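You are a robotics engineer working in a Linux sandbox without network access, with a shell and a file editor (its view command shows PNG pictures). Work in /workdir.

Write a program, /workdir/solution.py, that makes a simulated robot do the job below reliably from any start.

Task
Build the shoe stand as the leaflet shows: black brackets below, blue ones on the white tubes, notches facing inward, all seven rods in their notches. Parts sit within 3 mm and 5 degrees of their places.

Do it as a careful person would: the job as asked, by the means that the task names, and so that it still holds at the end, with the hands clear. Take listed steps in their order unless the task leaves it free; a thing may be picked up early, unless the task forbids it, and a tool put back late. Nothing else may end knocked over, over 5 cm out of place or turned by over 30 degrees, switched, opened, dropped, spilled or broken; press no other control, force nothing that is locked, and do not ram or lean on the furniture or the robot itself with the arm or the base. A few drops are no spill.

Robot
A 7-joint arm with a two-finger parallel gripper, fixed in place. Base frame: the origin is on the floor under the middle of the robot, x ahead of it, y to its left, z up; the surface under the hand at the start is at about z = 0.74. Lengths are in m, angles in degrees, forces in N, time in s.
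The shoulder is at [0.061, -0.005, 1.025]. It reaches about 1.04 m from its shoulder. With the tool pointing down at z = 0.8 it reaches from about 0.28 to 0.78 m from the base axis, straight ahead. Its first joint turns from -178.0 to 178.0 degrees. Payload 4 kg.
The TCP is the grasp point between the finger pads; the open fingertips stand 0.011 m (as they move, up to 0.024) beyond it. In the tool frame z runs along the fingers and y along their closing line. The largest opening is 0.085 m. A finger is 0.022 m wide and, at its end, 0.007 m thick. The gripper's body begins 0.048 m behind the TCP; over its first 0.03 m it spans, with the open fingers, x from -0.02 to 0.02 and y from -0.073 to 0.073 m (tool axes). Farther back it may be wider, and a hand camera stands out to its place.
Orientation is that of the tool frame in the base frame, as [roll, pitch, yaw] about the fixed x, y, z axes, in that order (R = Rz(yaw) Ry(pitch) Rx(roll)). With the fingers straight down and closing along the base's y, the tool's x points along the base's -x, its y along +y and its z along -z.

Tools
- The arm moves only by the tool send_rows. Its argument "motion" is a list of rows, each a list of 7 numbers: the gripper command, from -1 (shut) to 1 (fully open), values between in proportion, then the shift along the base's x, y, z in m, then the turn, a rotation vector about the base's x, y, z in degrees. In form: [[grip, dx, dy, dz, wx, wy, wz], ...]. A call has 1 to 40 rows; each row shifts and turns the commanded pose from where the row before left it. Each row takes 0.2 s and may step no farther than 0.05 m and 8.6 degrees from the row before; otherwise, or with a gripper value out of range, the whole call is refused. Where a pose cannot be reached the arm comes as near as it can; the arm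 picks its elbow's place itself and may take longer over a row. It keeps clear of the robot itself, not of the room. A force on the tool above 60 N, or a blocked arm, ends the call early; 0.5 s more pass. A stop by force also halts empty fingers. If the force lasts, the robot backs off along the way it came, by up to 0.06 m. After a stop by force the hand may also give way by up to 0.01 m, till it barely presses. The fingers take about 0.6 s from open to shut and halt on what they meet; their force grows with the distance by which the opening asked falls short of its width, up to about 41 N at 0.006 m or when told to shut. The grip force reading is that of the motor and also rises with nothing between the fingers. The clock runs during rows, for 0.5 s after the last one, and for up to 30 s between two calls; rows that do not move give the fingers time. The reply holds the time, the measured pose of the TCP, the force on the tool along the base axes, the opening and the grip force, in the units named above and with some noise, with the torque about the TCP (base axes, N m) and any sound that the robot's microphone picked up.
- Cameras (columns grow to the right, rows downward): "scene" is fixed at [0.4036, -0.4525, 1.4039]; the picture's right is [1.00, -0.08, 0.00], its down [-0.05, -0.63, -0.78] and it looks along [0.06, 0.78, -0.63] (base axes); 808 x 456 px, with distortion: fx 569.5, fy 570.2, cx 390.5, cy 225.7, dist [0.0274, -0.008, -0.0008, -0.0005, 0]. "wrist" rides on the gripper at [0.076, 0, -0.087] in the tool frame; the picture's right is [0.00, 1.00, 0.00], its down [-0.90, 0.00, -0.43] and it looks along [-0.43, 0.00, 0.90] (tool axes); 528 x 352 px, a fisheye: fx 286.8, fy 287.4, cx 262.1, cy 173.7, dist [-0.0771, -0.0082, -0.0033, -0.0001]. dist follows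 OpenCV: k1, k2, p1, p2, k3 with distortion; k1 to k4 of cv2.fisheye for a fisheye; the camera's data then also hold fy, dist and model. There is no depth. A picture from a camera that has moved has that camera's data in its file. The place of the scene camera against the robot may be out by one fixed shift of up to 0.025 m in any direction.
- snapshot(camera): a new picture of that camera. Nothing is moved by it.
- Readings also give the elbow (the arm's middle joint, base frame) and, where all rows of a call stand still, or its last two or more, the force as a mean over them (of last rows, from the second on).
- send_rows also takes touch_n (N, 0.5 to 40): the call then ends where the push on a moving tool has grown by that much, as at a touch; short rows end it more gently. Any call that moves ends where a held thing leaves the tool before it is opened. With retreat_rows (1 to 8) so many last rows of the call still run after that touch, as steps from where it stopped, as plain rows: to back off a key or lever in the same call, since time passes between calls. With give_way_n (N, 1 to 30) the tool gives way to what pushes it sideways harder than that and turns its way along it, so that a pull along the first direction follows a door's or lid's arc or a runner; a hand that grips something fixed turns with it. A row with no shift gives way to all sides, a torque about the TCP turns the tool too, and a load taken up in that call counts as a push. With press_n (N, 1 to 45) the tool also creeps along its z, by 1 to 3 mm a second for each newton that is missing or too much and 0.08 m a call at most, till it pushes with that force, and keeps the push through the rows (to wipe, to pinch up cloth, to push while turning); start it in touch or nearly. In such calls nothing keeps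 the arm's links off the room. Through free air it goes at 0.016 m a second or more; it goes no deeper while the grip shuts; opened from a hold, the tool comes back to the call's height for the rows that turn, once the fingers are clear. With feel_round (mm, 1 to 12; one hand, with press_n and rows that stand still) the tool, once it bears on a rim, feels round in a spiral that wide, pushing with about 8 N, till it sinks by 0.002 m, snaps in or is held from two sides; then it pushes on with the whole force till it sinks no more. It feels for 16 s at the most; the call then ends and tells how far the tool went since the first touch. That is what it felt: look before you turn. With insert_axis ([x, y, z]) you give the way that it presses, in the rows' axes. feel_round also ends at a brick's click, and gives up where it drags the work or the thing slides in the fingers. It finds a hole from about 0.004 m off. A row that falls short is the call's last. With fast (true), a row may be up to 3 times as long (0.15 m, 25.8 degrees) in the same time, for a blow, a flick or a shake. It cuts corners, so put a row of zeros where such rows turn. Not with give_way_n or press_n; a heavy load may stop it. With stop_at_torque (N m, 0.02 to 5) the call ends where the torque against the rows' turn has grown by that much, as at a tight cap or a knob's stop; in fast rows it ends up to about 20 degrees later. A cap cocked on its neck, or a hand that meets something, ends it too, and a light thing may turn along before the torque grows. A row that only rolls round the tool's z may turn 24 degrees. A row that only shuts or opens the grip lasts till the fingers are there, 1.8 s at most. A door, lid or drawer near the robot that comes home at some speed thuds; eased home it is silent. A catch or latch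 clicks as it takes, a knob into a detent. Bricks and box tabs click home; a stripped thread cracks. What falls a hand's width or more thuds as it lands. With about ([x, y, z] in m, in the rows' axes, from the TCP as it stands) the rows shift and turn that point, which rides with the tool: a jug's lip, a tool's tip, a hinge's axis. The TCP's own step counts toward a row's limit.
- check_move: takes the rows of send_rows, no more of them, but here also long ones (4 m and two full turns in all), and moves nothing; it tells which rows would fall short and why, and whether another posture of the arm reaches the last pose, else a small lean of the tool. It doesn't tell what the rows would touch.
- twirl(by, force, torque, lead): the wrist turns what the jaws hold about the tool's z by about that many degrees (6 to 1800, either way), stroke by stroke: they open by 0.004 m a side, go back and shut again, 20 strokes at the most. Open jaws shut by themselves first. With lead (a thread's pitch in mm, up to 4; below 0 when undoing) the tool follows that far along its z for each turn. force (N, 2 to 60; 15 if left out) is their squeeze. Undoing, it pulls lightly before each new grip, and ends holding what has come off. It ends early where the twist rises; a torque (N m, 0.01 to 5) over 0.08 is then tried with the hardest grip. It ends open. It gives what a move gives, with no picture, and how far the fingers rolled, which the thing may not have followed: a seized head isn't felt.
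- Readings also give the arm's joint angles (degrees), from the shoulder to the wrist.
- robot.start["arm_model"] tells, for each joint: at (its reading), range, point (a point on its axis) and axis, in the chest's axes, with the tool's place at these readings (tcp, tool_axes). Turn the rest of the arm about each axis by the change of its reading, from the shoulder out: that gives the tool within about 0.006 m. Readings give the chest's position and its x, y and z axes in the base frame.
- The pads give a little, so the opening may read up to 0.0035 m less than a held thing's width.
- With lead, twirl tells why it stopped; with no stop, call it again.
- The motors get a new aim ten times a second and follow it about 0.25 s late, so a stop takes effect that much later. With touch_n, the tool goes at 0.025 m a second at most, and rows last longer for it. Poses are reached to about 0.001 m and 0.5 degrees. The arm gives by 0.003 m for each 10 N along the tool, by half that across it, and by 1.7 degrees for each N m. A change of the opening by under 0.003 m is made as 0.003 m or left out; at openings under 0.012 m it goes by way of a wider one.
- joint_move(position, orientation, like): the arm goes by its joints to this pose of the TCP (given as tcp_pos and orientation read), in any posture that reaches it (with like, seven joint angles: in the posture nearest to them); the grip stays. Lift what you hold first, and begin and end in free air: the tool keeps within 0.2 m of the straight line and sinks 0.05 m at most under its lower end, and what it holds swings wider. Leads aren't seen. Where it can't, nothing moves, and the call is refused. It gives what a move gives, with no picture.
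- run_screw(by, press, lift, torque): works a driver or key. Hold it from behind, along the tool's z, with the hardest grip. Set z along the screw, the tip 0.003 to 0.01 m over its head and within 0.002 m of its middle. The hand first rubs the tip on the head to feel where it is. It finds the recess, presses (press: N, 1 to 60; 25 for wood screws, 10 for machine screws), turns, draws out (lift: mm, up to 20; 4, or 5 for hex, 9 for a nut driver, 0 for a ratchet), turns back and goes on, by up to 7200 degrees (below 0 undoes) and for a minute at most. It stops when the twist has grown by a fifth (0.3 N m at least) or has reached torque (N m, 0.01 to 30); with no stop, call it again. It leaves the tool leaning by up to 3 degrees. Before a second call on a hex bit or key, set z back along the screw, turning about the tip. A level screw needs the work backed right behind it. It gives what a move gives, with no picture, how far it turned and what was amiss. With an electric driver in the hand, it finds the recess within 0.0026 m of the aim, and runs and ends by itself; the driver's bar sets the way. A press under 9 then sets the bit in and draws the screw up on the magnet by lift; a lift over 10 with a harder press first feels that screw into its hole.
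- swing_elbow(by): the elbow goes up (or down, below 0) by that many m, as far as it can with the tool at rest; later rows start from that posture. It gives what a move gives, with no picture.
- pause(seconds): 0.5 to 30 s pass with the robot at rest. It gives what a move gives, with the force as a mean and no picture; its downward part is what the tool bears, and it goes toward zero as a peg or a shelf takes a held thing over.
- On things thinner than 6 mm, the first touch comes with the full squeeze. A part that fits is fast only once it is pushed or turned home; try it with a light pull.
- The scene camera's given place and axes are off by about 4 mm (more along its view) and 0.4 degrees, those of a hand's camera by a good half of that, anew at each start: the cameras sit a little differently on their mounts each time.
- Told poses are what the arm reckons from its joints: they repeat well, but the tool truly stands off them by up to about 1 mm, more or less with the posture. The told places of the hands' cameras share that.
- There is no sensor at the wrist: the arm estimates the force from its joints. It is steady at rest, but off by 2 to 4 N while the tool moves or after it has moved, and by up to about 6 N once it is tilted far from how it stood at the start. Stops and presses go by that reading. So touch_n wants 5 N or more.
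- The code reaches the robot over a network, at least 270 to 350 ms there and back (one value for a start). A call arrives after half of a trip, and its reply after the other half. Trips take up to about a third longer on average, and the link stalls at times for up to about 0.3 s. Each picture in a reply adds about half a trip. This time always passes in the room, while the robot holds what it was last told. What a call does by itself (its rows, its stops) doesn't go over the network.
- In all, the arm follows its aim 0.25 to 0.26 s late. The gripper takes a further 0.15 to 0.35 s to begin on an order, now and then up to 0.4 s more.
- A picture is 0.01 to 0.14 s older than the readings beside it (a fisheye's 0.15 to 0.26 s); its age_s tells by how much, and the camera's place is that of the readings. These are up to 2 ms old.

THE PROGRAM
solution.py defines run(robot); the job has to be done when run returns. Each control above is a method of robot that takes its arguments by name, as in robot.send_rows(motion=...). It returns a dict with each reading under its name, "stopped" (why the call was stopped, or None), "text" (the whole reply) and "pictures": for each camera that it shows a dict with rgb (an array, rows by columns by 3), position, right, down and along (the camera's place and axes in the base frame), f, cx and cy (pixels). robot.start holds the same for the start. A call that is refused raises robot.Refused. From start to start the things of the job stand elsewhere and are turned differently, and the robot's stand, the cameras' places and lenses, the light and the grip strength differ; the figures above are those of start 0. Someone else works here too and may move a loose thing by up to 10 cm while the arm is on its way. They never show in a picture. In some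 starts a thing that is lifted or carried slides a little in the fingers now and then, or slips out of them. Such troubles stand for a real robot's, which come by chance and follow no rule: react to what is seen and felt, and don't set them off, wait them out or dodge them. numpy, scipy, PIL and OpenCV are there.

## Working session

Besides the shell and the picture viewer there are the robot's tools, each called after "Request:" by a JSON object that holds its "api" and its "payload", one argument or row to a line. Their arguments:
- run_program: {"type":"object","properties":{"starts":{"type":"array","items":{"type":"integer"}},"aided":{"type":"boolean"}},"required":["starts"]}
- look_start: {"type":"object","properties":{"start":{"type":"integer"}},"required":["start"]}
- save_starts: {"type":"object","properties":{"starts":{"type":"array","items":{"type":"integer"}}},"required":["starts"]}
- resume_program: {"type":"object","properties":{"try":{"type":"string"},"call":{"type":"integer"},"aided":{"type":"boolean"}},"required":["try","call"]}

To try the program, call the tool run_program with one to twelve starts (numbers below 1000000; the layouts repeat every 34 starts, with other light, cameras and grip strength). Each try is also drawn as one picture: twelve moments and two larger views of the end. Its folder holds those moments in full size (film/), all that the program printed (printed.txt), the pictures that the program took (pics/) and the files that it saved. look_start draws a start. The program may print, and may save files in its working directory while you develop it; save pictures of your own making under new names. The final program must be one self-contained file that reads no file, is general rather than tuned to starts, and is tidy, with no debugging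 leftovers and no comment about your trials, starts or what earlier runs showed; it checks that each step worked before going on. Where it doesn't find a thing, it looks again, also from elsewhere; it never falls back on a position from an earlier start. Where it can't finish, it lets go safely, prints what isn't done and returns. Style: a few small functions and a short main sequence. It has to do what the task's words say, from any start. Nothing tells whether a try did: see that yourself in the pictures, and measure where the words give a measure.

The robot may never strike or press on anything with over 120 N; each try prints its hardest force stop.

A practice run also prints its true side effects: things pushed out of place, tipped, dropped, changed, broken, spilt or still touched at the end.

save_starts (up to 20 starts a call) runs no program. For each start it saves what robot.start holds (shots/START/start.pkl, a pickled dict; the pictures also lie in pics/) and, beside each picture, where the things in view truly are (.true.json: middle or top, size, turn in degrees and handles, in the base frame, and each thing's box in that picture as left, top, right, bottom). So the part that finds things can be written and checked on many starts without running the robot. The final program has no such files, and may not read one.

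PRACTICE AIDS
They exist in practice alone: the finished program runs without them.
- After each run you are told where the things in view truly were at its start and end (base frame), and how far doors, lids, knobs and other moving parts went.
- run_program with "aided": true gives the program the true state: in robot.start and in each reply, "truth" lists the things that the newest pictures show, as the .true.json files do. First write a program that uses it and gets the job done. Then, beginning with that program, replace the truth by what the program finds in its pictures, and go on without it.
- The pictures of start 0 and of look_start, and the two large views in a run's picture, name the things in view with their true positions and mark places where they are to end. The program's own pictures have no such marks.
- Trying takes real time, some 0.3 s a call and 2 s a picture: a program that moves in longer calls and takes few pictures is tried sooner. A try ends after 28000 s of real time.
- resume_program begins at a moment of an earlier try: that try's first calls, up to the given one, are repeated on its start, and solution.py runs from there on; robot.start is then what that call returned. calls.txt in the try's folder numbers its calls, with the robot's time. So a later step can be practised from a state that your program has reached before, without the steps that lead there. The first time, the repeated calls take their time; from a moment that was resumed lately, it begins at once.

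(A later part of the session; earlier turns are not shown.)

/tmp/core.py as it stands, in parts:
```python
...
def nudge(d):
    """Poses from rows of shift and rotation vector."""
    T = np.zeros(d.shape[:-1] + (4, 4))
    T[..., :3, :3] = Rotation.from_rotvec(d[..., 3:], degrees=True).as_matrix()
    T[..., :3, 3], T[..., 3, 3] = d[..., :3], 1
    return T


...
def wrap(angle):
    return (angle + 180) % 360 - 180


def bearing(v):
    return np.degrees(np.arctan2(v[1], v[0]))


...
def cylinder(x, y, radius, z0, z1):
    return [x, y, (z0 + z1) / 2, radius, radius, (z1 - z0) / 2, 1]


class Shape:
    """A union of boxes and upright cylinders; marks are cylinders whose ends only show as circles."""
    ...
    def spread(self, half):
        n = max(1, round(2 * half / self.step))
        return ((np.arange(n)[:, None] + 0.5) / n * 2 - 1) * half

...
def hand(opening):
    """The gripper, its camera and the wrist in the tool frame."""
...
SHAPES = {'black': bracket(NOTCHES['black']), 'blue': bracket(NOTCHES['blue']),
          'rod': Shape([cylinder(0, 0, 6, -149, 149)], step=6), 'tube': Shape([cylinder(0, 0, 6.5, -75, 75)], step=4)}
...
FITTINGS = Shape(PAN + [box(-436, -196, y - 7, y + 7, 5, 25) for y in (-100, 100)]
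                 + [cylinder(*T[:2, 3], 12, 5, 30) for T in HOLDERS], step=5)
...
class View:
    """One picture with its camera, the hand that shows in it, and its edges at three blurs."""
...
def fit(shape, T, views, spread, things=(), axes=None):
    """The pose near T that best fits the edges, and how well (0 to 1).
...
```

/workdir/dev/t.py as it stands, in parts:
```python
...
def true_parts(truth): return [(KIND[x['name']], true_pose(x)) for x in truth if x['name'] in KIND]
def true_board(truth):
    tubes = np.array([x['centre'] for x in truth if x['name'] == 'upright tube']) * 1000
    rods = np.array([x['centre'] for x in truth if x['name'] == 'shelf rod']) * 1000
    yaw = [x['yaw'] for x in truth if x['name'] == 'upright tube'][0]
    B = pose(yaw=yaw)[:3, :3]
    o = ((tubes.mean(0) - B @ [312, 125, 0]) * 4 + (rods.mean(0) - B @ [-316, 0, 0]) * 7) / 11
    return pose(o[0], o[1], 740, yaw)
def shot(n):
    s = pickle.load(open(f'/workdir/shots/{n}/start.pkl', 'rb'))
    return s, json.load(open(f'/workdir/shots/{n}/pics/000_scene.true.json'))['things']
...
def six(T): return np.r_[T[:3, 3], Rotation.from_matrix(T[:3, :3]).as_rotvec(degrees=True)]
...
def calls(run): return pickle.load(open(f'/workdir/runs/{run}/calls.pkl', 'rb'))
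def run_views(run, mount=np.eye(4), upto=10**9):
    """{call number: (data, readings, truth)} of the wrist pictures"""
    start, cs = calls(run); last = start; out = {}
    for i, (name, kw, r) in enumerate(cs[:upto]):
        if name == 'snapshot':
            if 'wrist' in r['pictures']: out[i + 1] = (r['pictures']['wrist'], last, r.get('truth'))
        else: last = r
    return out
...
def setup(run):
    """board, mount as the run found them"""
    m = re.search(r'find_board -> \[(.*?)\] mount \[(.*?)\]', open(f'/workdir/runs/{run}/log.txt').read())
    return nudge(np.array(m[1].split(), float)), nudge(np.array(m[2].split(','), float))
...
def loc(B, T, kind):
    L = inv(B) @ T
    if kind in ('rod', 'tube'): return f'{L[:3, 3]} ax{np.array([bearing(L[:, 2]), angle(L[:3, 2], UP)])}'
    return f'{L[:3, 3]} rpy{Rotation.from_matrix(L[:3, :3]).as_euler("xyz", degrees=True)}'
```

```bash
cd /workdir && grep -v "      fit" runs/010_start6/log.txt | grep -v "^     [a-z]" | grep -v "swing_elbow\|rows 1[23]" | cut -c1-190 | head -90
```

```text
[0 t0 c0] find_board 
[10 t21 c4] find_board -> [329.1 434.2 740.9  -0.   -0.  -45.3] mount [-0.45, -0.83, 3.13, 0.0, 0.04, 0.07]
[10 t21 c4] survey 
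[24 t42 c49] survey -> 15 parts, undone 15
[24 t42 c49] pick black [ 146.9 -129.3   30.3] rpy[ -0.6  -2.  -99.4] cost 0.0 tool [ 147.1 -128.9   42.3] rpy[177.9 -19.4  -8.7]
[33 t89 c50] place black [-145.   35.   38.] rpy[-0.  0. -0.] w 20.9 tool [-145.1   36.    49.5] rpy[-179.8  -19.9   89.8]
[43 t103 c51] pick black [284.4 -43.7  33.9] rpy[ -0.2   0.1 179.9] cost 0.7 tool [284.4 -43.7  45.9] rpy[179.9 -10.2  89.9]
[52 t118 c52] place black [145.  35.  38.] rpy[  0.   0. 180.] w 21.2 tool [145.1  35.1  50.5] rpy[-180.   -10.4   89.9]
[62 t130 c53] pick rod [-221.2   -0.1   20.5] ax[-90.1  89.8] cost 1.2 tool [-221.2   -6.6   38.3] rpy[-180.   -19.8   89.9]
[71 t145 c53] place rod [ 0. 87. 46.] ax[-0. 90.] w 12.1 tool [ 5.2 88.7 64. ] rpy[ 179.7  -19.8 -179.9]
[82 t161 c54] pick rod [-252.9   -0.7   20.7] ax[-89.8  90.3] cost 1.0 tool [-252.9   -0.8   33.7] rpy[-180.    -0.3   90.2]
[89 t174 c54] MISHAP in pick the fingers met something
[91 t176 c54] survey 
[105 t194 c61] survey -> 15 parts, undone 12
[105 t194 c61] pick rod [-255.3   -1.2   20.6] ax[-90.   90.6] cost 1.0 tool [-255.3   -1.3   33.6] rpy[-180.    -0.6   90. ]
[112 t215 c61] MISHAP in pick the fingers met something
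[114 t218 c61] survey 
[128 t238 c69] survey -> 15 parts, undone 12
[128 t238 c69] pick rod [-255.3   -0.6   20.5] ax[-89.9  90.7] cost 1.0 tool [-255.3   -0.7   33.5] rpy[-180.    -0.7   90.1]
[135 t258 c69] MISHAP in pick the fingers met something
[137 t261 c69] survey 
[151 t278 c76] survey -> 15 parts, undone 13
[151 t278 c76] pick rod [ 2.2 85.6 48.1] ax[ 0.6 91. ] cost 0.0 tool [ 6.8 85.7 60.2] rpy[ 180.   -21.  -179.4]
[160 t300 c76] place rod [ 0. 87. 46.] ax[-0. 90.] w 12.1 tool [ 3.1 87.1 57.5] rpy[ 180.   -19.9 -179.8]
[170 t312 c77] pick rod [-255.3   -1.1   20.6] ax[-89.9  90.4] cost 1.0 tool [-255.3   -1.2   33.6] rpy[-180.    -0.4   90.1]
[179 t328 c77] place rod [ 0. 35. 46.] ax[-0. 90.] w 11.5 tool [-0.3 37.7 59.3] rpy[179.9   0.3 180. ]
[189 t342 c78] pick rod [-286.5   -1.3   19.3] ax[-90.1  89.8] cost 1.2 tool [-286.5   -7.8   37.1] rpy[-180.   -19.8   89.9]
[198 t358 c78] place rod [  0. -17.  46.] ax[-0. 90.] w 12.1 tool [  6.4 -17.   64.1] rpy[ 180.   -20.1 -179.8]
[209 t373 c78] pick tube [229.6 124.7  81. ] ax[156.7   1.3] cost 0.0 tool [228.3 125.3 141. ] rpy[178.7 -19.8  75.8]
[219 t390 c78] place tube [-145.  125.  115.] ax[68.  0.] w 13.1 tool [-144.4  125.4  175.4] rpy[-179.9  -20.   105.3]
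[230 t404 c79] pick tube [284.2 125.2  81.2] ax[126.5   0.3] cost 0.0 tool [284.  125.4 141.2] rpy[179.8 -19.8  75.4]
[239 t419 c79] place tube [-145.  -55.  115.] ax[68.  0.] w 13.1 tool [-144.9  -55.   174.9] rpy[180.  -20.1 135.7]
[250 t433 c79] pick tube [339.4 125.8  80. ] ax[75.2  0.5] cost 0.0 tool [339.5 126.3 140. ] rpy[-180.   -19.5   75.3]
[259 t448 c80] place tube [145. -55. 115.] ax[68.  0.] w 13.1 tool [145. -55. 175.] rpy[179.9 -20.1  75.9]
[270 t462 c80] pick tube [395.6 126.4  80. ] ax[-173.1    0.2] cost 0.0 tool [395.4 126.4 140. ] rpy[179.8 -20.1  75.4]
[279 t477 c80] place tube [145. 125. 115.] ax[68.  0.] w 12.8 tool [145.2 125.  175.1] rpy[-179.8  -20.1   75.2]
[286 t504 c80]    rows 5 ['press_n', 'feel_round', 'insert_axis'] [139.4 123.1 179.2] F [-2.4, -7.5, 9.7] w 0.0131 mean force: [-0.66, 0.16, 6.23] the tool went since the first touch: [-0.00
[287 t506 c80]    rows 4 ['touch_n'] [142.6 123.6 178.9] F [-3.0, -1.5, 1.0] w 0.0128 stopped in row 4: touch; the commanded pose now lies on the row's line, as far along as the tool got
[292 t510 c80] pick blue [340.4 -43.5  34.4] rpy[-0.1 -2.1 -0.1] cost 0.0 tool [340.  -43.5  46.4] rpy[177.8 -19.9  90.6]
[301 t525 c81] place blue [-145.   35.  192.] rpy[-0.  0. -0.] w 21.2 tool [-144.5   34.1  203.1] rpy[-179.7  -19.7   90.2]
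[312 t541 c82] pick blue [429.5  -5.   31.3] rpy[ 2.3 -1.2 31.4] cost 0.0 tool [429.6  -5.6  43.3] rpy[-178.8  -17.7  -59. ]
[321 t559 c83] place blue [145.  35. 192.] rpy[  0.   0. 180.] w 21.2 tool [144.5  35.4 203.8] rpy[179.8 -19.9  89.9]
[328 t588 c83]    rows 5 ['press_n', 'feel_round', 'insert_axis'] [139.5  40.  229.4] F [-1.0, -1.1, 3.6] w 0.0209 mean force: [-2.05, -0.67, 6.25] the tool went since the first touch: [-0.0
[329 t590 c83]    rows 9 ['touch_n'] [139.3  40.4 229.3] F [-0.7, -0.9, -1.8] w 0.0209 stopped in row 3: touch; the commanded pose now lies on the row's line, as far along as the tool got
[334 t612 c83]    rows 5 ['press_n', 'feel_round', 'insert_axis'] [139.5  39.  228.7] F [-0.7, 1.5, 7.8] w 0.0209 mean force: [-0.82, -0.52, 7.05] the tool went since the first touch: [-0.00
[335 t613 c83]    rows 9 ['touch_n'] [139.8  39.3 229.1] F [-1.4, 0.5, 1.2] w 0.0209 stopped in row 3: touch; the commanded pose now lies on the row's line, as far along as the tool got
[344 t623 c84] pick blue [145.5  31.9 192.1] rpy[ -0.1  -0.  179.6] cost 0.0 tool [145.5  31.8 204.1] rpy[-180.   -20.1   89.6]
[354 t638 c85] place blue [145.  35. 192.] rpy[  0.   0. 180.] w 21.2 tool [145.5  33.8 205.1] rpy[-179.8  -20.    90. ]
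[364 t650 c86] pick blue [145.1  31.6 192. ] rpy[ -0.1   0.  179.7] cost 0.0 tool [145.1  31.6 204. ] rpy[179.9 -20.1  89.7]
[374 t665 c86] place blue [145.  35. 192.] rpy[  0.   0. 180.] w 20.9 tool [144.   33.9 204.1] rpy[-179.7  -20.1   90. ]
[380 t687 c87]    rows 5 ['press_n', 'feel_round', 'insert_axis'] [139.2  36.5 229.8] F [-3.2, -0.4, 6.6] w 0.0209 mean force: [-2.18, 0.31, 5.68] the tool went since the first touch: [-0.00
[381 t689 c87]    rows 9 ['touch_n'] [139.5  37.3 230.3] F [-3.1, 0.6, 1.3] w 0.0209 stopped in row 3: touch; the commanded pose now lies on the row's line, as far along as the tool got
[386 t705 c87]    rows 5 ['press_n', 'feel_round', 'insert_axis'] [146.7  35.4 204.3] F [-1.1, 0.1, -1.7] w 0.0209 mean force: [-3.85, -1.17, 6.29] the tool went since the first touch: [0.00
[387 t706 c87]    rows 3 ['touch_n'] [146.3  36.1 204.4] F [-3.1, -0.1, -1.8] w 0.0209 stopped in row 3: touch; the commanded pose now lies on the row's line, as far along as the tool got
[392 t710 c88] pick rod [-318.7   -1.3   20.2] ax[-90.   90.5] cost 1.2 tool [-318.7   -7.9   38. ] rpy[-180.   -20.5   90. ]
[401 t726 c88] place rod [  0.  95. 200.] ax[-0. 90.] w 12.1 tool [  6.5  96.1 217.4] rpy[ 179.8  -20.2 -179.9]
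[402 t728 c88]    rows 5 [] [-319.2  -10.1  265. ] F [-3.6, -1.1, -1.4] w 0.0 heard: thud stopped in row 5: the held thing left the tool; the commanded pose is now the measured one
[402 t728 c88] MISHAP in place stopped in row 5: the held thing left the tool; the commanded pose is now the measured one
[404 t731 c88] survey 
[417 t747 c94] survey -> 15 parts, undone 8
[417 t747 c94] survey 
[430 t771 c100] survey -> 15 parts, undone 10
[430 t771 c100] END
```

```bash
cd /workdir && awk '/^\[270 t462/,/^\[344 t623/' runs/010_start6/log.txt | sed 's/the commanded pose now lies.*//' | cut -c1-330
```

```text
[270 t462 c80]       fit tube 2 v [145.  -54.5 115. ] ax[-64.2   0.1] moved [ 0.5  0.2 -0.   0.1 -0.1  0. ] q 0.64 s 89 
[270 t462 c80] pick tube [395.6 126.4  80. ] ax[-173.1    0.2] cost 0.0 tool [395.4 126.4 140. ] rpy[179.8 -20.1  75.4]
[275 t470 c80]       fit tube 2 v [395.  127.1  80.6] ax[-84.3   0.2] moved [ 0.5  0.8  0.6  0.3 -0.1  0. ] q 0.56 s 77 
[275 t470 c80]       fit tube 1 v [395.1 127.1  80.6] ax[-79.8   0.2] moved [ 0. -0.  0.  0. -0.  0.] q 0.51 s 34 
[277 t474 c80]    rows 13 ['touch_n'] [395.4 126.9 140.7] F [-0.6, 1.5, -2.5] w 0.0295 
[279 t477 c80] place tube [145. 125. 115.] ax[68.  0.] w 12.8 tool [145.2 125.  175.1] rpy[-179.8  -20.1   75.2]
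[283 t482 c80]       fit tube 1 v [145.7 126.3 157.3] ax[-91.1   0.3] moved [ 0.7  0.4 -0.3  0.   0.2  0. ] q 0.43 s 33 HAND
[283 t482 c80]       fit tube 1 v [146.1 127.9 156.9] ax[69.7  1.1] moved [ 3.5  0.4  1.2  0.  -1.3 -0. ] q 0.46 s 37 HAND
[285 t487 c80]    rows 12 ['touch_n'] [143.7 121.2 179.9] F [-1.7, -0.2, 0.4] w 0.0128 stopped in row 11: touch; 
[286 t504 c80]    rows 5 ['press_n', 'feel_round', 'insert_axis'] [139.4 123.1 179.2] F [-2.4, -7.5, 9.7] w 0.0131 mean force: [-0.66, 0.16, 6.23] the tool went since the first touch: [-0.0021, 0.0045, -0.0006]
[287 t506 c80]    rows 4 ['touch_n'] [142.6 123.6 178.9] F [-3.0, -1.5, 1.0] w 0.0128 stopped in row 4: touch; 
[292 t510 c80]       fit tube 2 v [145.2 124.  115.3] ax[-84.    0.3] moved [-0.9 -0.4  0.3  0.1 -0.2  0. ] q 0.58 s 79 
[292 t510 c80] pick blue [340.4 -43.5  34.4] rpy[-0.1 -2.1 -0.1] cost 0.0 tool [340.  -43.5  46.4] rpy[177.8 -19.9  90.6]
[297 t516 c81]       fit blue 2 v [340.5 -43.5  34.1] rpy[ 0.5 -1.4 -0.1] moved [ 0.1  0.  -0.3  0.6  0.7  0.1] q 0.54 s 278 
[297 t516 c81]       fit blue 2 v [343.3 -43.7  34.4] rpy[   0.1    1.3 -180. ] moved [-2.8  0.1 -0.1 -0.  -0.8  0.1] q 0.38 s 172 
[297 t516 c81]       fit blue 1 v [340.4 -43.6  34.1] rpy[ 0.5 -1.3 -0. ] moved [-0.1 -0.1 -0.   0.   0.1  0. ] q 0.58 s 143 
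[297 t516 c81]       fit blue 1 v [340.3 -43.6  34.1] rpy[ -0.5   1.3 180. ] moved [ 0.2  0.  -0.  -0.  -0.1  0. ] q 0.39 s 86 
[299 t522 c81]    rows 13 ['touch_n'] [340.6 -45.   45.1] F [-3.0, 0.2, -1.1] w 0.0328 
[301 t525 c81] place blue [-145.   35.  192.] rpy[-0.  0. -0.] w 21.2 tool [-144.5   34.1  203.1] rpy[-179.7  -19.7   90.2]
[305 t531 c81]       fit blue 1 v [-142.4   35.   233.6] rpy[-0.9  0.4  0.2] moved [-0.1  2.   0.4  0.1 -0.8  0.2] q 0.54 s 82 HAND
[305 t531 c81]       fit blue 1 v [-142.6   35.7  231. ] rpy[1.  1.  0.2] moved [-0.7  1.9  3.   0.7  1.1  0.4] q 0.56 s 89 HAND
[307 t536 c81]    rows 12 ['touch_n'] [-146.5   34.7  203.1] F [0.0, 0.4, 5.5] w 0.0209 
[312 t541 c82]       fit blue 2 v [-144.4   33.7  191.8] rpy[ 0.2 -0.1 -0.9] moved [ 0.6 -1.3 -0.2  0.2 -0.1 -0.9] q 0.54 s 275 
[312 t541 c82]       fit blue 2 v [-144.5   33.8  192. ] rpy[ -0.2   0.  179.1] moved [-0.5  1.2 -0.  -0.2  0.  -0.9] q 0.41 s 195 
[312 t541 c82] pick blue [429.5  -5.   31.3] rpy[ 2.3 -1.2 31.4] cost 0.0 tool [429.6  -5.6  43.3] rpy[-178.8  -17.7  -59. ]
[317 t550 c82]       fit blue 2 v [429.   -3.9  31.1] rpy[ 1.9 -0.6 31.3] moved [ 0.1  1.3 -0.2 -0.5  0.6 -0.1] q 0.59 s 308 
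[317 t550 c83]       fit blue 2 v [428.9  -4.   31.5] rpy[  -1.9    0.  -148.7] moved [ 0.  -1.2  0.1  0.4 -1.1 -0.1] q 0.44 s 212 
[317 t550 c83]       fit blue 1 v [428.8  -3.9  31. ] rpy[ 1.8 -0.6 31.3] moved [-0.2  0.  -0.1 -0.   0.   0. ] q 0.61 s 154 
[317 t550 c83]       fit blue 1 v [428.8  -4.   31.1] rpy[  -1.9    0.5 -148.7] moved [ 0.2  0.  -0.  -0.  -0.1  0. ] q 0.41 s 91 
[319 t556 c83]    rows 13 ['touch_n'] [429.5  -4.6  42.3] F [-2.1, 1.8, -1.3] w 0.0331 
[321 t559 c83] place blue [145.  35. 192.] rpy[  0.   0. 180.] w 21.2 tool [144.5  35.4 203.8] rpy[179.8 -19.9  89.9]
[325 t567 c83]       fit blue 1 v [144.8  33.4 234.9] rpy[  0.6   0.1 180. ] moved [-0.4 -0.1 -1.1 -0.1 -0.5  0.1] q 0.56 s 87 HAND
[325 t567 c83]       fit blue 1 v [144.9  33.4 234.9] rpy[  0.6   0.3 180. ] moved [-0.4 -0.  -1.1 -0.3 -0.5  0. ] q 0.56 s 87 HAND
[327 t571 c83]    rows 12 ['touch_n'] [144.2  36.9 229.1] F [-0.9, -1.3, -0.5] w 0.0209 stopped in row 6: touch; 
[328 t588 c83]    rows 5 ['press_n', 'feel_round', 'insert_axis'] [139.5  40.  229.4] F [-1.0, -1.1, 3.6] w 0.0209 mean force: [-2.05, -0.67, 6.25] the tool went since the first touch: [-0.0015, 0.0049, 0.0002]
[329 t590 c83]    rows 9 ['touch_n'] [139.3  40.4 229.3] F [-0.7, -0.9, -1.8] w 0.0209 stopped in row 3: touch; 
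[331 t591 c83]       fit blue 1 v [139.   38.9 233.8] rpy[  0.6  -0.3 179.9] moved [ 0.7  0.   0.3 -0.1 -0.6  0.3] q 0.56 s 89 HAND
[331 t591 c83]       fit blue 1 v [139.   38.8 234.1] rpy[  1.   -0.3 179.8] moved [ 0.8 -0.  -0.  -0.1 -1.   0.4] q 0.57 s 90 HAND
[333 t594 c83]    rows 12 ['touch_n'] [144.6  36.2 229.2] F [-0.9, -2.3, 0.0] w 0.0209 stopped in row 6: touch; 
[334 t612 c83]    rows 5 ['press_n', 'feel_round', 'insert_axis'] [139.5  39.  228.7] F [-0.7, 1.5, 7.8] w 0.0209 mean force: [-0.82, -0.52, 7.05] the tool went since the first touch: [-0.0012, 0.0053, 0.0001]
[335 t613 c83]    rows 9 ['touch_n'] [139.8  39.3 229.1] F [-1.4, 0.5, 1.2] w 0.0209 stopped in row 3: touch; 
[337 t614 c83]       fit blue 1 v [139.2  37.9 232.7] rpy[   0.5   -0.1 -179.7] moved [ 0.2  0.1  0.7 -0.  -0.7 -0.1] q 0.56 s 88 HAND
[337 t614 c84]       fit blue 1 v [139.2  37.9 232.7] rpy[   0.6   -0.  -179.7] moved [ 0.2  0.1  0.7 -0.1 -0.8 -0.1] q 0.56 s 88 HAND
[339 t619 c84]    rows 12 ['touch_n'] [144.7  36.3 203. ] F [-1.8, -1.9, -1.0] w 0.0209 stopped in row 12: touch; 
[344 t623 c84]       fit blue 2 v [145.5  31.9 192.1] rpy[ -0.1  -0.  179.6] moved [-0.5  3.1  0.1 -0.1 -0.  -0.4] q 0.52 s 255 
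```

```bash
cd /workdir/dev && cat > t9.py <<'EOF'
from t import *
run='010_start6'
B,M=setup(run)
rv=run_views(run)
for k in [k for k in rv if 268<k<346]:
    d,r,truth=rv[k]
    print(k, [(kind, loc(B,T,kind)) for kind,T in true_parts(truth) if kind in('tube','black','blue') and (inv(B)@T)[0,3]>100 and (inv(B)@T)[0,3]<200])
start,cs=calls(run)
for i in (283,284,285,286,327,328):
    print(i+1, cs[i][0], cs[i][2]['text'][-600:] if i in (285,327) else (cs[i][2].get('ft_force'), cs[i][2].get('wrist_torque'), cs[i][2].get('tcp_pos')))
print(rv[282][2][:3] if 282 in rv else '')
EOF
python t9.py
```

```text
270 [('black', '[144.1  35.9  37.1] rpy[   0.     0.  -179.7]'), ('tube', '[144.6 -54.6 114.1] ax[0. 0.]')]
273 [('black', '[144.1  35.9  37.1] rpy[   0.     0.  -179.7]'), ('tube', '[144.6 -54.6 114.1] ax[0. 0.]')]
275 [('black', '[144.1  35.9  37.1] rpy[   0.     0.  -179.7]'), ('tube', '[144.6 -54.6 114.1] ax[0. 0.]')]
283 [('black', '[144.1  35.9  37.1] rpy[   0.     0.  -179.7]'), ('tube', '[144.6 -54.6 114.1] ax[0. 0.]'), ('tube', '[145.1 126.4 151.1] ax[0. 0.]')]
290 [('black', '[144.9  32.4  37.1] rpy[   0.     0.  -179.7]'), ('tube', '[144.6 -57.4 114.1] ax[0. 0.]'), ('tube', '[144.4 122.9 114.1] ax[0. 0.]')]
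292 [('black', '[144.9  32.4  37.1] rpy[   0.     0.  -179.7]'), ('tube', '[144.6 -57.4 114.1] ax[0. 0.]'), ('tube', '[144.4 122.9 114.1] ax[0. 0.]')]
295 [('black', '[144.9  32.4  37.1] rpy[   0.     0.  -179.7]'), ('tube', '[144.6 -57.4 114.1] ax[0. 0.]'), ('tube', '[144.4 122.9 114.1] ax[0. 0.]')]
297 [('black', '[144.9  32.4  37.1] rpy[   0.     0.  -179.7]'), ('tube', '[144.6 -57.4 114.1] ax[0. 0.]'), ('tube', '[144.4 122.9 114.1] ax[0. 0.]')]
305 [('black', '[144.9  32.4  37.1] rpy[   0.     0.  -179.7]'), ('tube', '[144.6 -57.4 114.1] ax[0. 0.]'), ('tube', '[144.4 122.9 114.1] ax[0. 0.]')]
310 [('black', '[144.9  32.4  37.1] rpy[   0.     0.  -179.7]'), ('tube', '[144.6 -57.4 114.1] ax[0. 0.]'), ('tube', '[144.4 122.9 114.1] ax[0. 0.]')]
312 [('black', '[144.9  32.4  37.1] rpy[   0.     0.  -179.7]'), ('tube', '[144.6 -57.4 114.1] ax[0. 0.]'), ('tube', '[144.4 122.9 114.1] ax[0. 0.]')]
315 [('black', '[144.9  32.4  37.1] rpy[   0.     0.  -179.7]'), ('tube', '[144.6 -57.4 114.1] ax[0. 0.]'), ('tube', '[144.4 122.9 114.1] ax[0. 0.]')]
317 [('black', '[144.9  32.4  37.1] rpy[   0.     0.  -179.7]'), ('tube', '[144.6 -57.4 114.1] ax[0. 0.]'), ('tube', '[144.4 122.9 114.1] ax[0. 0.]')]
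325 [('black', '[144.9  32.4  37.1] rpy[   0.     0.  -179.7]'), ('tube', '[144.6 -57.4 114.1] ax[0. 0.]'), ('tube', '[144.4 122.9 114.1] ax[0. 0.]'), ('blue', '[144.1  34.5 233.1] rpy[   0.     0.  -179.7]')]
331 [('black', '[144.1  33.1  37.1] rpy[   0.     0.  -179.7]'), ('tube', '[144.6 -57.4 114.1] ax[0. 0.]'), ('tube', '[145.1 122.2 114.1] ax[0. 0.]'), ('blue', '[138.5  40.1 232.1] rpy[   0.     0.  -179.7]')]
337 [('black', '[144.1  33.1  37.1] rpy[   0.     0.  -179.7]'), ('tube', '[144.6 -57.4 114.1] ax[0. 0.]'), ('tube', '[145.1 122.2 114.1] ax[0. 0.]'), ('blue', '[138.5  38.7 232.1] rpy[   0.     0.  -179.7]')]
342 [('black', '[144.1  33.1  37.1] rpy[   0.     0.  -179.7]'), ('tube', '[144.6 -57.4 114.1] ax[0. 0.]'), ('tube', '[145.1 122.2 114.1] ax[0. 0.]'), ('blue', '[144.9  32.4 191.1] rpy[   0.     0.  -179.7]')]
344 [('black', '[144.1  33.1  37.1] rpy[   0.     0.  -179.7]'), ('tube', '[144.6 -57.4 114.1] ax[0. 0.]'), ('tube', '[145.1 122.2 114.1] ax[0. 0.]'), ('blue', '[144.9  32.4 191.1] rpy[   0.     0.  -179.7]')]
284 send_rows ([-1.7, 0.5, -2.7], [-0.02, -0.31, -0.09], [0.5165, 0.4168, 0.9542])
285 send_rows ([-1.7, -0.2, 0.4], [0.21, -0.38, 0.04], [0.5163, 0.4173, 0.9208])
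286 send_rows time_s: 504.2
tcp_pos: [0.5146, 0.4217, 0.9201]
orientation: [178.9, -21.2, 30.0]
ft_force: [-2.4, -7.5, 9.7]
mean force: [-0.66, 0.16, 6.23]
wrist_torque: [-0.64, -0.54, 0.01]
width: 0.0131
grasp_force: 33.4
joint angles: [50.4, 35.2, 7.1, 85.5, 4.0, 39.5, -18.2]
elbow: [0.2188, 0.1842, 1.3679]
joints allow a turn about the tool's z of: [200.0, -230.0]
the tool went since the first touch: [-0.0021, 0.0045, -0.0006]
chest position: [-0.0002, -0.0002, 1.0249]
chest axes: [[1.0, 0.0, 0.0002], [0.0, 1.0, 0.0003], [-0.0002, -0.0003, 1.0]]
287 send_rows ([-3.0, -1.5, 1.0], [-0.23, -0.48, -0.04], [0.5172, 0.4197, 0.9198])
328 send_rows time_s: 588.1
tcp_pos: [0.4556, 0.3632, 0.9703]
orientation: [-179.9, -20.5, 44.2]
ft_force: [-1.0, -1.1, 3.6]
mean force: [-2.05, -0.67, 6.25]
wrist_torque: [-0.07, -0.37, -0.11]
width: 0.0209
grasp_force: 33.9
joint angles: [36.6, 22.0, -7.3, 97.8, 3.4, 39.8, -0.8]
elbow: [0.1892, 0.089, 1.4149]
joints allow a turn about the tool's z of: [230.0, -230.0]
the tool went since the first touch: [-0.0015, 0.0049, 0.0002]
chest position: [-0.0002, -0.0001, 1.0249]
chest axes: [[1.0, 0.0, 0.0001], [0.0, 1.0, 0.0001], [-0.0001, -0.0001, 1.0]]
329 send_rows ([-0.7, -0.9, -1.8], [0.13, -0.42, -0.09], [0.4557, 0.3636, 0.9702])
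```

```bash
cd /workdir/dev && cat > t9.py <<'EOF'
from t import *
run='010_start6'
B,M=setup(run)
rv=run_views(run)
ks=sorted(rv)
for k in (ks[8],ks[9],268,270,283,290,310,312,342,344,407,409,411,413):
    if k not in rv: continue
    d,r,truth=rv[k]
    print(k, ' '.join(f"{x['name'].split()[0][:3]}{(inv(B)@np.r_[np.multiply(x['centre'],1000),1])[:3]}{wrap(x['yaw']-bearing(B[:,0])):.1f}" for x in truth))
print({x['name'] for k in ks for x in rv[k][2]})
print(rv[ks[5]][2][0])
EOF
python t9.py
```

```text
22 low[ 147.1 -127.4   33.1]-98.7 low[283.9 -43.3  33.1]-179.7 she[-220.5   -1.4   21.1]90.3 she[-252.4   -0.8   21.1]90.3 she[-284.9   -1.    21.1]90.3 upr[226.4 126.1  80.1]0.3 upr[283.  126.4  80.1]0.3 upr[338.8 127.4  80.1]0.3 upr[394.7 127.   80.1]0.3 upp[339.  -43.   33.1]0.3 upp[429.3  -4.3  30.1]31.3 she[-316.7   -1.9   21.1]90.3 she[-348.5   -1.3   21.1]90.3 she[-381.1   -1.5   21.1]90.3 she[-412.9   -2.4   21.1]90.3 bas[-0.8 35.8 19.1]0.3
24 low[ 147.1 -127.4   33.1]-98.7 low[283.9 -43.3  33.1]-179.7 she[-220.5   -1.4   21.1]90.3 she[-252.4   -0.8   21.1]90.3 she[-284.9   -1.    21.1]90.3 upr[226.4 126.1  80.1]0.3 upr[283.  126.4  80.1]0.3 upr[338.8 127.4  80.1]0.3 upr[394.7 127.   80.1]0.3 upp[339.  -43.   33.1]0.3 upp[429.3  -4.3  30.1]31.3 she[-316.7   -1.9   21.1]90.3 she[-348.5   -1.3   21.1]90.3 she[-381.1   -1.5   21.1]90.3 she[-412.9   -2.4   21.1]90.3
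268 low[-145.8   35.8   37.1]0.3 low[144.1  35.9  37.1]-179.7 she[-1.8 87.5 45.1]-179.7 she[-1.5 36.5 45.1]-179.7 she[  0.2 -17.2  45.1]-179.7 upr[-145.5  125.6  114.1]30.3 upr[-145.3  -54.7  114.1]60.3 upr[144.6 -54.6 114.1]0.3 upr[394.7 127.   80.1]0.3 upp[339.  -43.   33.1]0.3 upp[429.3  -4.3  30.1]31.3 she[-316.7   -1.9   21.1]90.3 she[-348.5   -1.3   21.1]90.3 she[-381.1   -1.5   21.1]90.3 she[-412.9   -2.4   21.1]90.3 bas[-0.8 35.8 19.1]0.3
270 low[-145.8   35.8   37.1]0.3 low[144.1  35.9  37.1]-179.7 she[-1.8 87.5 45.1]-179.7 she[-1.5 36.5 45.1]-179.7 she[  0.2 -17.2  45.1]-179.7 upr[-145.5  125.6  114.1]30.3 upr[-145.3  -54.7  114.1]60.3 upr[144.6 -54.6 114.1]0.3 upr[394.7 127.   80.1]0.3 upp[339.  -43.   33.1]0.3 upp[429.3  -4.3  30.1]31.3 she[-316.7   -1.9   21.1]90.3 she[-348.5   -1.3   21.1]90.3 she[-381.1   -1.5   21.1]90.3 she[-412.9   -2.4   21.1]90.3 bas[-0.8 35.8 19.1]0.3
283 low[-145.8   35.8   37.1]0.3 low[144.1  35.9  37.1]-179.7 she[-1.8 87.5 45.1]-179.7 she[-1.5 36.5 45.1]-179.7 she[  0.2 -17.2  45.1]-179.7 upr[-145.5  125.6  114.1]30.3 upr[-145.3  -54.7  114.1]60.3 upr[144.6 -54.6 114.1]0.3 upr[145.1 126.4 151.1]-4.7 upp[339.  -43.   33.1]0.3 upp[429.3  -4.3  30.1]31.3 she[-316.7   -1.9   21.1]90.3 she[-348.5   -1.3   21.1]90.3 she[-381.1   -1.5   21.1]90.3 she[-412.9   -2.4   21.1]90.3 bas[-0.8 35.8 19.1]0.3
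290 low[-145.8   34.4   37.1]-0.7 low[144.9  32.4  37.1]-179.7 she[-0.4 84.6 45.1]179.3 she[-0.8 34.4 45.1]179.3 she[ -0.5 -19.3  45.1]179.3 upr[-144.8  124.9  114.1]29.3 upr[-146.   -55.4  114.1]59.3 upr[144.6 -57.4 114.1]-0.7 upr[144.4 122.9 114.1]-1.7 upp[339.  -43.   33.1]0.3 upp[429.3  -4.3  30.1]31.3 she[-316.7   -1.9   21.1]90.3 she[-348.5   -1.3   21.1]90.3 she[-381.1   -1.5   21.1]90.3 she[-412.9   -2.4   21.1]90.3 bas[-0.1 33.7 19.1]-0.7
310 low[-145.8   34.4   37.1]-0.7 low[144.9  32.4  37.1]-179.7 she[-0.4 84.6 45.1]179.3 she[-0.8 34.4 45.1]179.3 she[ -0.5 -19.3  45.1]179.3 upr[-144.1  124.2  114.1]29.3 upr[-146.   -55.4  114.1]59.3 upr[144.6 -57.4 114.1]-0.7 upr[144.4 122.9 114.1]-1.7 upp[-145.8   34.4  191.1]-0.7 upp[429.3  -4.3  30.1]31.3 she[-316.7   -1.9   21.1]90.3 she[-348.5   -1.3   21.1]90.3 she[-381.1   -1.5   21.1]90.3 she[-412.9   -2.4   21.1]90.3 bas[-0.1 33.7 19.1]-0.7
312 low[-145.8   34.4   37.1]-0.7 low[144.9  32.4  37.1]-179.7 she[-0.4 84.6 45.1]179.3 she[-0.8 34.4 45.1]179.3 she[ -0.5 -19.3  45.1]179.3 upr[-144.1  124.2  114.1]29.3 upr[-146.   -55.4  114.1]59.3 upr[144.6 -57.4 114.1]-0.7 upr[144.4 122.9 114.1]-1.7 upp[-145.8   34.4  191.1]-0.7 upp[429.3  -4.3  30.1]31.3 she[-316.7   -1.9   21.1]90.3 she[-348.5   -1.3   21.1]90.3 she[-381.1   -1.5   21.1]90.3 she[-412.9   -2.4   21.1]90.3 bas[-0.1 33.7 19.1]-0.7
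342 low[-145.8   34.4   37.1]-0.7 low[144.1  33.1  37.1]-179.7 she[-1.1 85.3 45.1]179.3 she[-0.8 34.4 45.1]179.3 she[ -0.5 -19.3  45.1]179.3 upr[-144.8  124.9  114.1]29.3 upr[-146.   -55.4  114.1]59.3 upr[144.6 -57.4 114.1]-2.7 upr[145.1 122.2 114.1]-4.7 upp[-145.1   35.1  191.1]-0.7 upp[144.9  32.4 191.1]-179.7 she[-317.4   -1.2   21.1]90.3 she[-348.5   -1.3   21.1]90.3 she[-381.1   -1.5   21.1]90.3 she[-412.9   -2.4   21.1]90.3 bas[-0.1 33.7 19.1]-0.7
344 low[-145.8   34.4   37.1]-0.7 low[144.1  33.1  37.1]-179.7 she[-1.1 85.3 45.1]179.3 she[-0.8 34.4 45.1]179.3 she[ -0.5 -19.3  45.1]179.3 upr[-144.8  124.9  114.1]29.3 upr[-146.   -55.4  114.1]59.3 upr[144.6 -57.4 114.1]-2.7 upr[145.1 122.2 114.1]-4.7 upp[-145.1   35.1  191.1]-0.7 upp[144.9  32.4 191.1]-179.7 she[-317.4   -1.2   21.1]90.3 she[-348.5   -1.3   21.1]90.3 she[-381.1   -1.5   21.1]90.3 she[-412.9   -2.4   21.1]90.3 bas[-0.1 33.7 19.1]-0.7
407 low[-145.1   35.1   37.1]-0.7 low[144.9  33.8  37.1]179.3 she[-0.4 86.1 45.1]179.3 she[-0.8 34.4 45.1]179.3 she[  0.2 -18.6  45.1]179.3 upr[-144.8  124.9  114.1]29.3 upr[-146.   -55.4  114.1]59.3 upr[143.9 -56.7 114.1]-10.7 upr[144.4 122.9 114.1]-5.7 upp[-145.1   35.1  191.1]-0.7 upp[144.1  33.1 191.1]-179.7 she[-326.6   -1.9   25.1]96.3 she[-349.9   -1.3   21.1]90.3 she[-381.1   -1.5   21.1]90.3 she[-412.9   -2.4   21.1]90.3 sho[-0.6  0.5 14.1]0.3
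409 low[-145.1   35.1   37.1]-0.7 low[144.9  33.8  37.1]179.3 she[-0.4 86.1 45.1]179.3 she[-0.8 34.4 45.1]179.3 she[  0.2 -18.6  45.1]179.3 upr[-144.8  124.9  114.1]29.3 upr[-146.   -55.4  114.1]59.3 upr[143.9 -56.7 114.1]-10.7 upr[144.4 122.9 114.1]-5.7 upp[-145.1   35.1  191.1]-0.7 upp[144.1  33.1 191.1]-179.7 she[-326.6   -1.9   25.1]96.3 she[-349.9   -1.3   21.1]90.3 she[-381.1   -1.5   21.1]90.3 she[-412.9   -2.4   21.1]90.3 sho[-0.6  0.5 14.1]0.3
411 low[-145.1   35.1   37.1]-0.7 low[144.9  33.8  37.1]179.3 she[-0.4 86.1 45.1]179.3 she[-0.8 34.4 45.1]179.3 she[  0.2 -18.6  45.1]179.3 upr[-144.8  124.9  114.1]29.3 upr[-146.   -55.4  114.1]59.3 upr[143.9 -56.7 114.1]-10.7 upr[144.4 122.9 114.1]-5.7 upp[-145.1   35.1  191.1]-0.7 upp[144.1  33.1 191.1]-179.7 she[-326.6   -1.9   25.1]96.3 she[-349.9   -1.3   21.1]90.3 she[-381.1   -1.5   21.1]90.3 she[-412.9   -2.4   21.1]90.3 bas[-0.8 34.4 19.1]-0.7
413 low[-145.1   35.1   37.1]-0.7 low[144.9  33.8  37.1]179.3 she[-0.4 86.1 45.1]179.3 she[-0.8 34.4 45.1]179.3 she[  0.2 -18.6  45.1]179.3 upr[-144.8  124.9  114.1]29.3 upr[-146.   -55.4  114.1]59.3 upr[143.9 -56.7 114.1]-10.7 upr[144.4 122.9 114.1]-5.7 upp[-145.1   35.1  191.1]-0.7 upp[144.1  33.1 191.1]-179.7 she[-326.6   -1.9   25.1]96.3 she[-349.9   -1.3   21.1]90.3 she[-381.1   -1.5   21.1]90.3 she[-412.9   -2.4   21.1]90.3 sho[-0.6  0.5 14.1]0.3
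{'upright tube', 'shelf rod', 'shoe stand kit board', 'lower bracket', 'upper bracket', 'shoe stand leaflet', 'base pan'}
{'name': 'lower bracket', 'centre': [0.342, 0.24, 0.774], 'size': [0.024, 0.202, 0.056], 'yaw': -144.0, 'tilt': 0, 'foot_top_z': [0.746, 0.802]}
```

View /workdir/runs/010_start6/film.png

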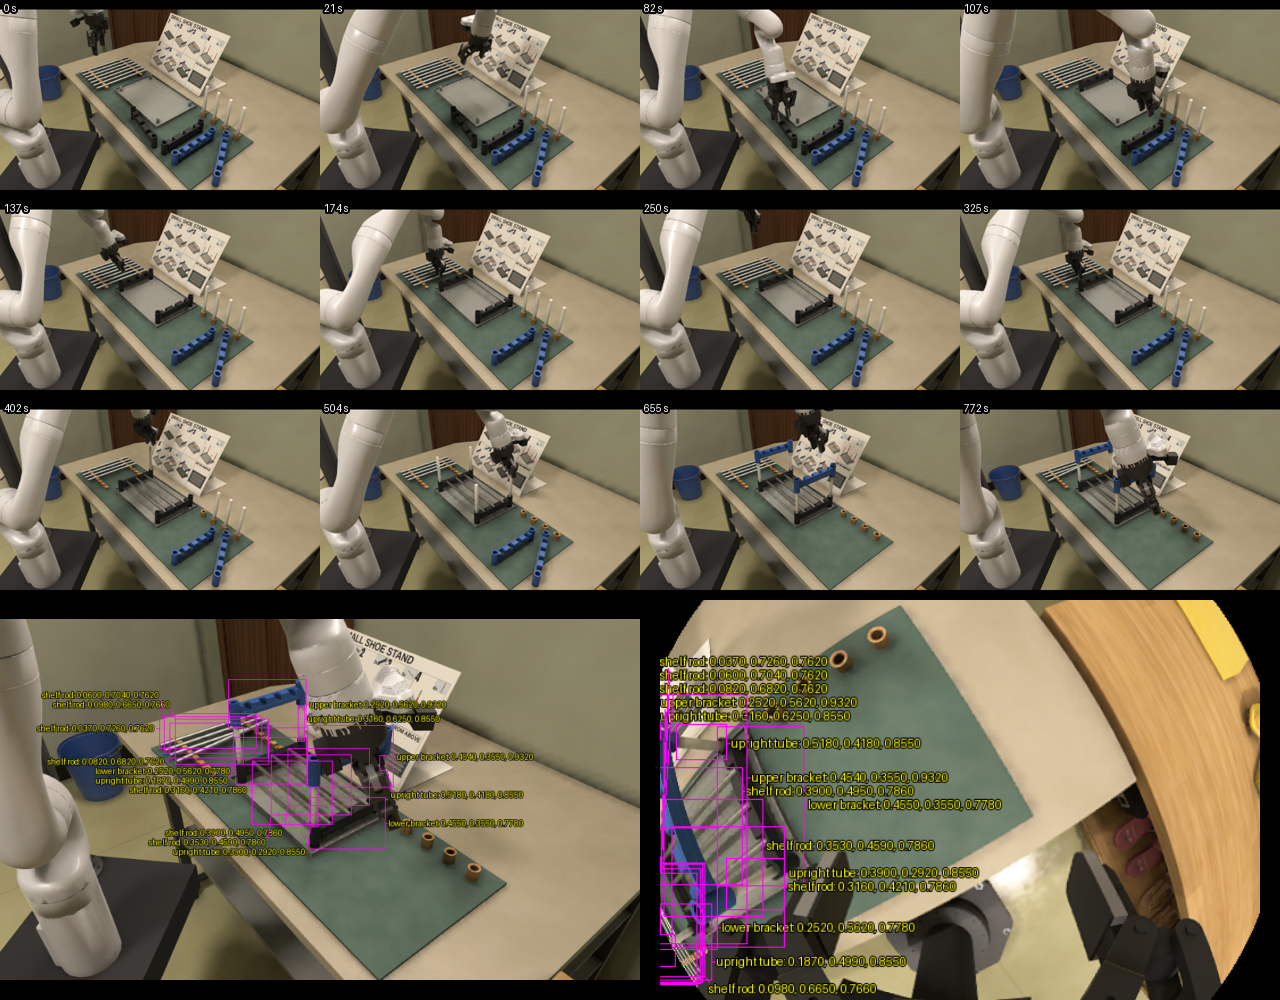

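```bash
cd /workdir
cd dev && cat > t10.py <<'EOF'
from t import *
# pan place in all layouts
out=[]
for n in range(34):
    s,tr=shot(n); B=true_board(tr)
    p=[x for x in tr if x['name']=='base pan']
    if p: out.append(np.r_[(inv(B)@np.r_[np.multiply(p[0]['centre'],1000),1])[:3], wrap(p[0]['yaw']-bearing(B[:,0]))])
out=np.array(out); print(len(out), out.min(0), out.max(0))
class Shiny(Shape):
    def outline(self, eye):
        points, along = Shape.outline(self, eye)
        half=self.halves[0]; P=[points]; A=[along]
        for t in np.radians(bearing(eye[:2])) + np.array(self.ts):
            P.append(half*[np.cos(t),np.sin(t),0]+self.spread(half[2])*[0,0,1]); A.append(np.broadcast_to([0,0,1.0],P[-1].shape))
        return np.vstack(P), np.vstack(A)
def mk(ts):
    s=Shiny([cylinder(0,0,6,-149,149)],step=6); s.ts=ts; return s
variants={'plain':mk([]),'.35':mk([.35,-.35]),'.5':mk([.5,-.5]),'.65':mk([.65,-.65])}
res={k:{'survey':[], 'close':[]} for k in variants}
for run in ('010_start1','010_start6','010_start12'):
    B,M=setup(run); rv=run_views(run)
    log=open(f'/workdir/runs/{run}/log.txt').read()
    groups=[]
    for m in re.finditer(r'^\[(\d+) [^\]]*\]\s+fit rod (\d+) v', log, re.M):
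        g=(int(m[1]),int(m[2]))
        if g not in groups and g[1] in (2,6): groups.append(g)
    for end,n in groups[:14]:
        ks=[k for k in rv if k<=end][-n:]
        views=[View(rv[k][0],rv[k][1],M) for k in ks]
        parts=true_parts(rv[ks[0 if n==2 else 2]][2])
        for i,(kind,T) in enumerate(parts):
            if kind!='rod': continue
            if n==2 and norm((views[-1].hand[1]-T)[:2,3])>15: continue
            things=[(FITTINGS,B)]+[(SHAPES[k],S) for j,(k,S) in enumerate(parts) if j!=i]
            T0=T@nudge(np.array([0,1.5,-1.5,0,0,0]))
            for name,sh in variants.items():
                f=fit(sh,T0,views,[1.4,1.4,2,.6,.6,0],things)
                res[name]['survey' if n==6 else 'close'].append(np.r_[six(inv(T)@f.pose)[:5],f.quality*10])
for name in res:
    for k,v in res[name].items():
        v=np.array(v); print(name,k,len(v),'rms',np.sqrt((v[:,:5]**2).mean(0)),'max',abs(v[:,:5]).max(0),'q',np.percentile(v[:,5],[0,10,50]))
EOF
python t10.py
```

```text
6 [-0.  34.7 20.   0. ] [ 0.3 35.6 20.   0. ]
plain survey 112 rms [0.9 2.3 0.6 0.3 0.2] max [2.1 3.8 1.7 1.7 0.6] q [2.9 4.  4.6]
plain close 20 rms [0.5 2.6 1.6 0.3 0.4] max [1.  3.6 2.8 0.5 0.6] q [3.8 4.5 4.8]
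.35 survey 112 rms [1.  0.9 0.6 0.2 0.2] max [2.2 2.3 1.6 1.1 0.7] q [3.2 4.  4.6]
.35 close 20 rms [0.5 2.3 1.5 0.3 0.4] max [1.2 3.6 2.4 0.5 0.8] q [4.5 4.6 5.6]
.5 survey 112 rms [1.2 0.9 0.5 0.2 0.1] max [2.1 2.1 1.6 1.1 0.6] q [3.2 4.6 5.4]
.5 close 20 rms [0.9 2.3 1.9 0.3 0.4] max [1.5 3.5 2.8 0.5 0.6] q [5.  5.1 5.8]
.65 survey 112 rms [0.8 0.7 0.5 0.2 0.1] max [1.7 2.1 1.4 1.  0.6] q [3.2 4.2 5.6]
.65 close 20 rms [1.1 0.5 1.7 0.3 0.2] max [1.8 0.8 2.8 0.6 0.6] q [4.2 4.2 4.6]
```

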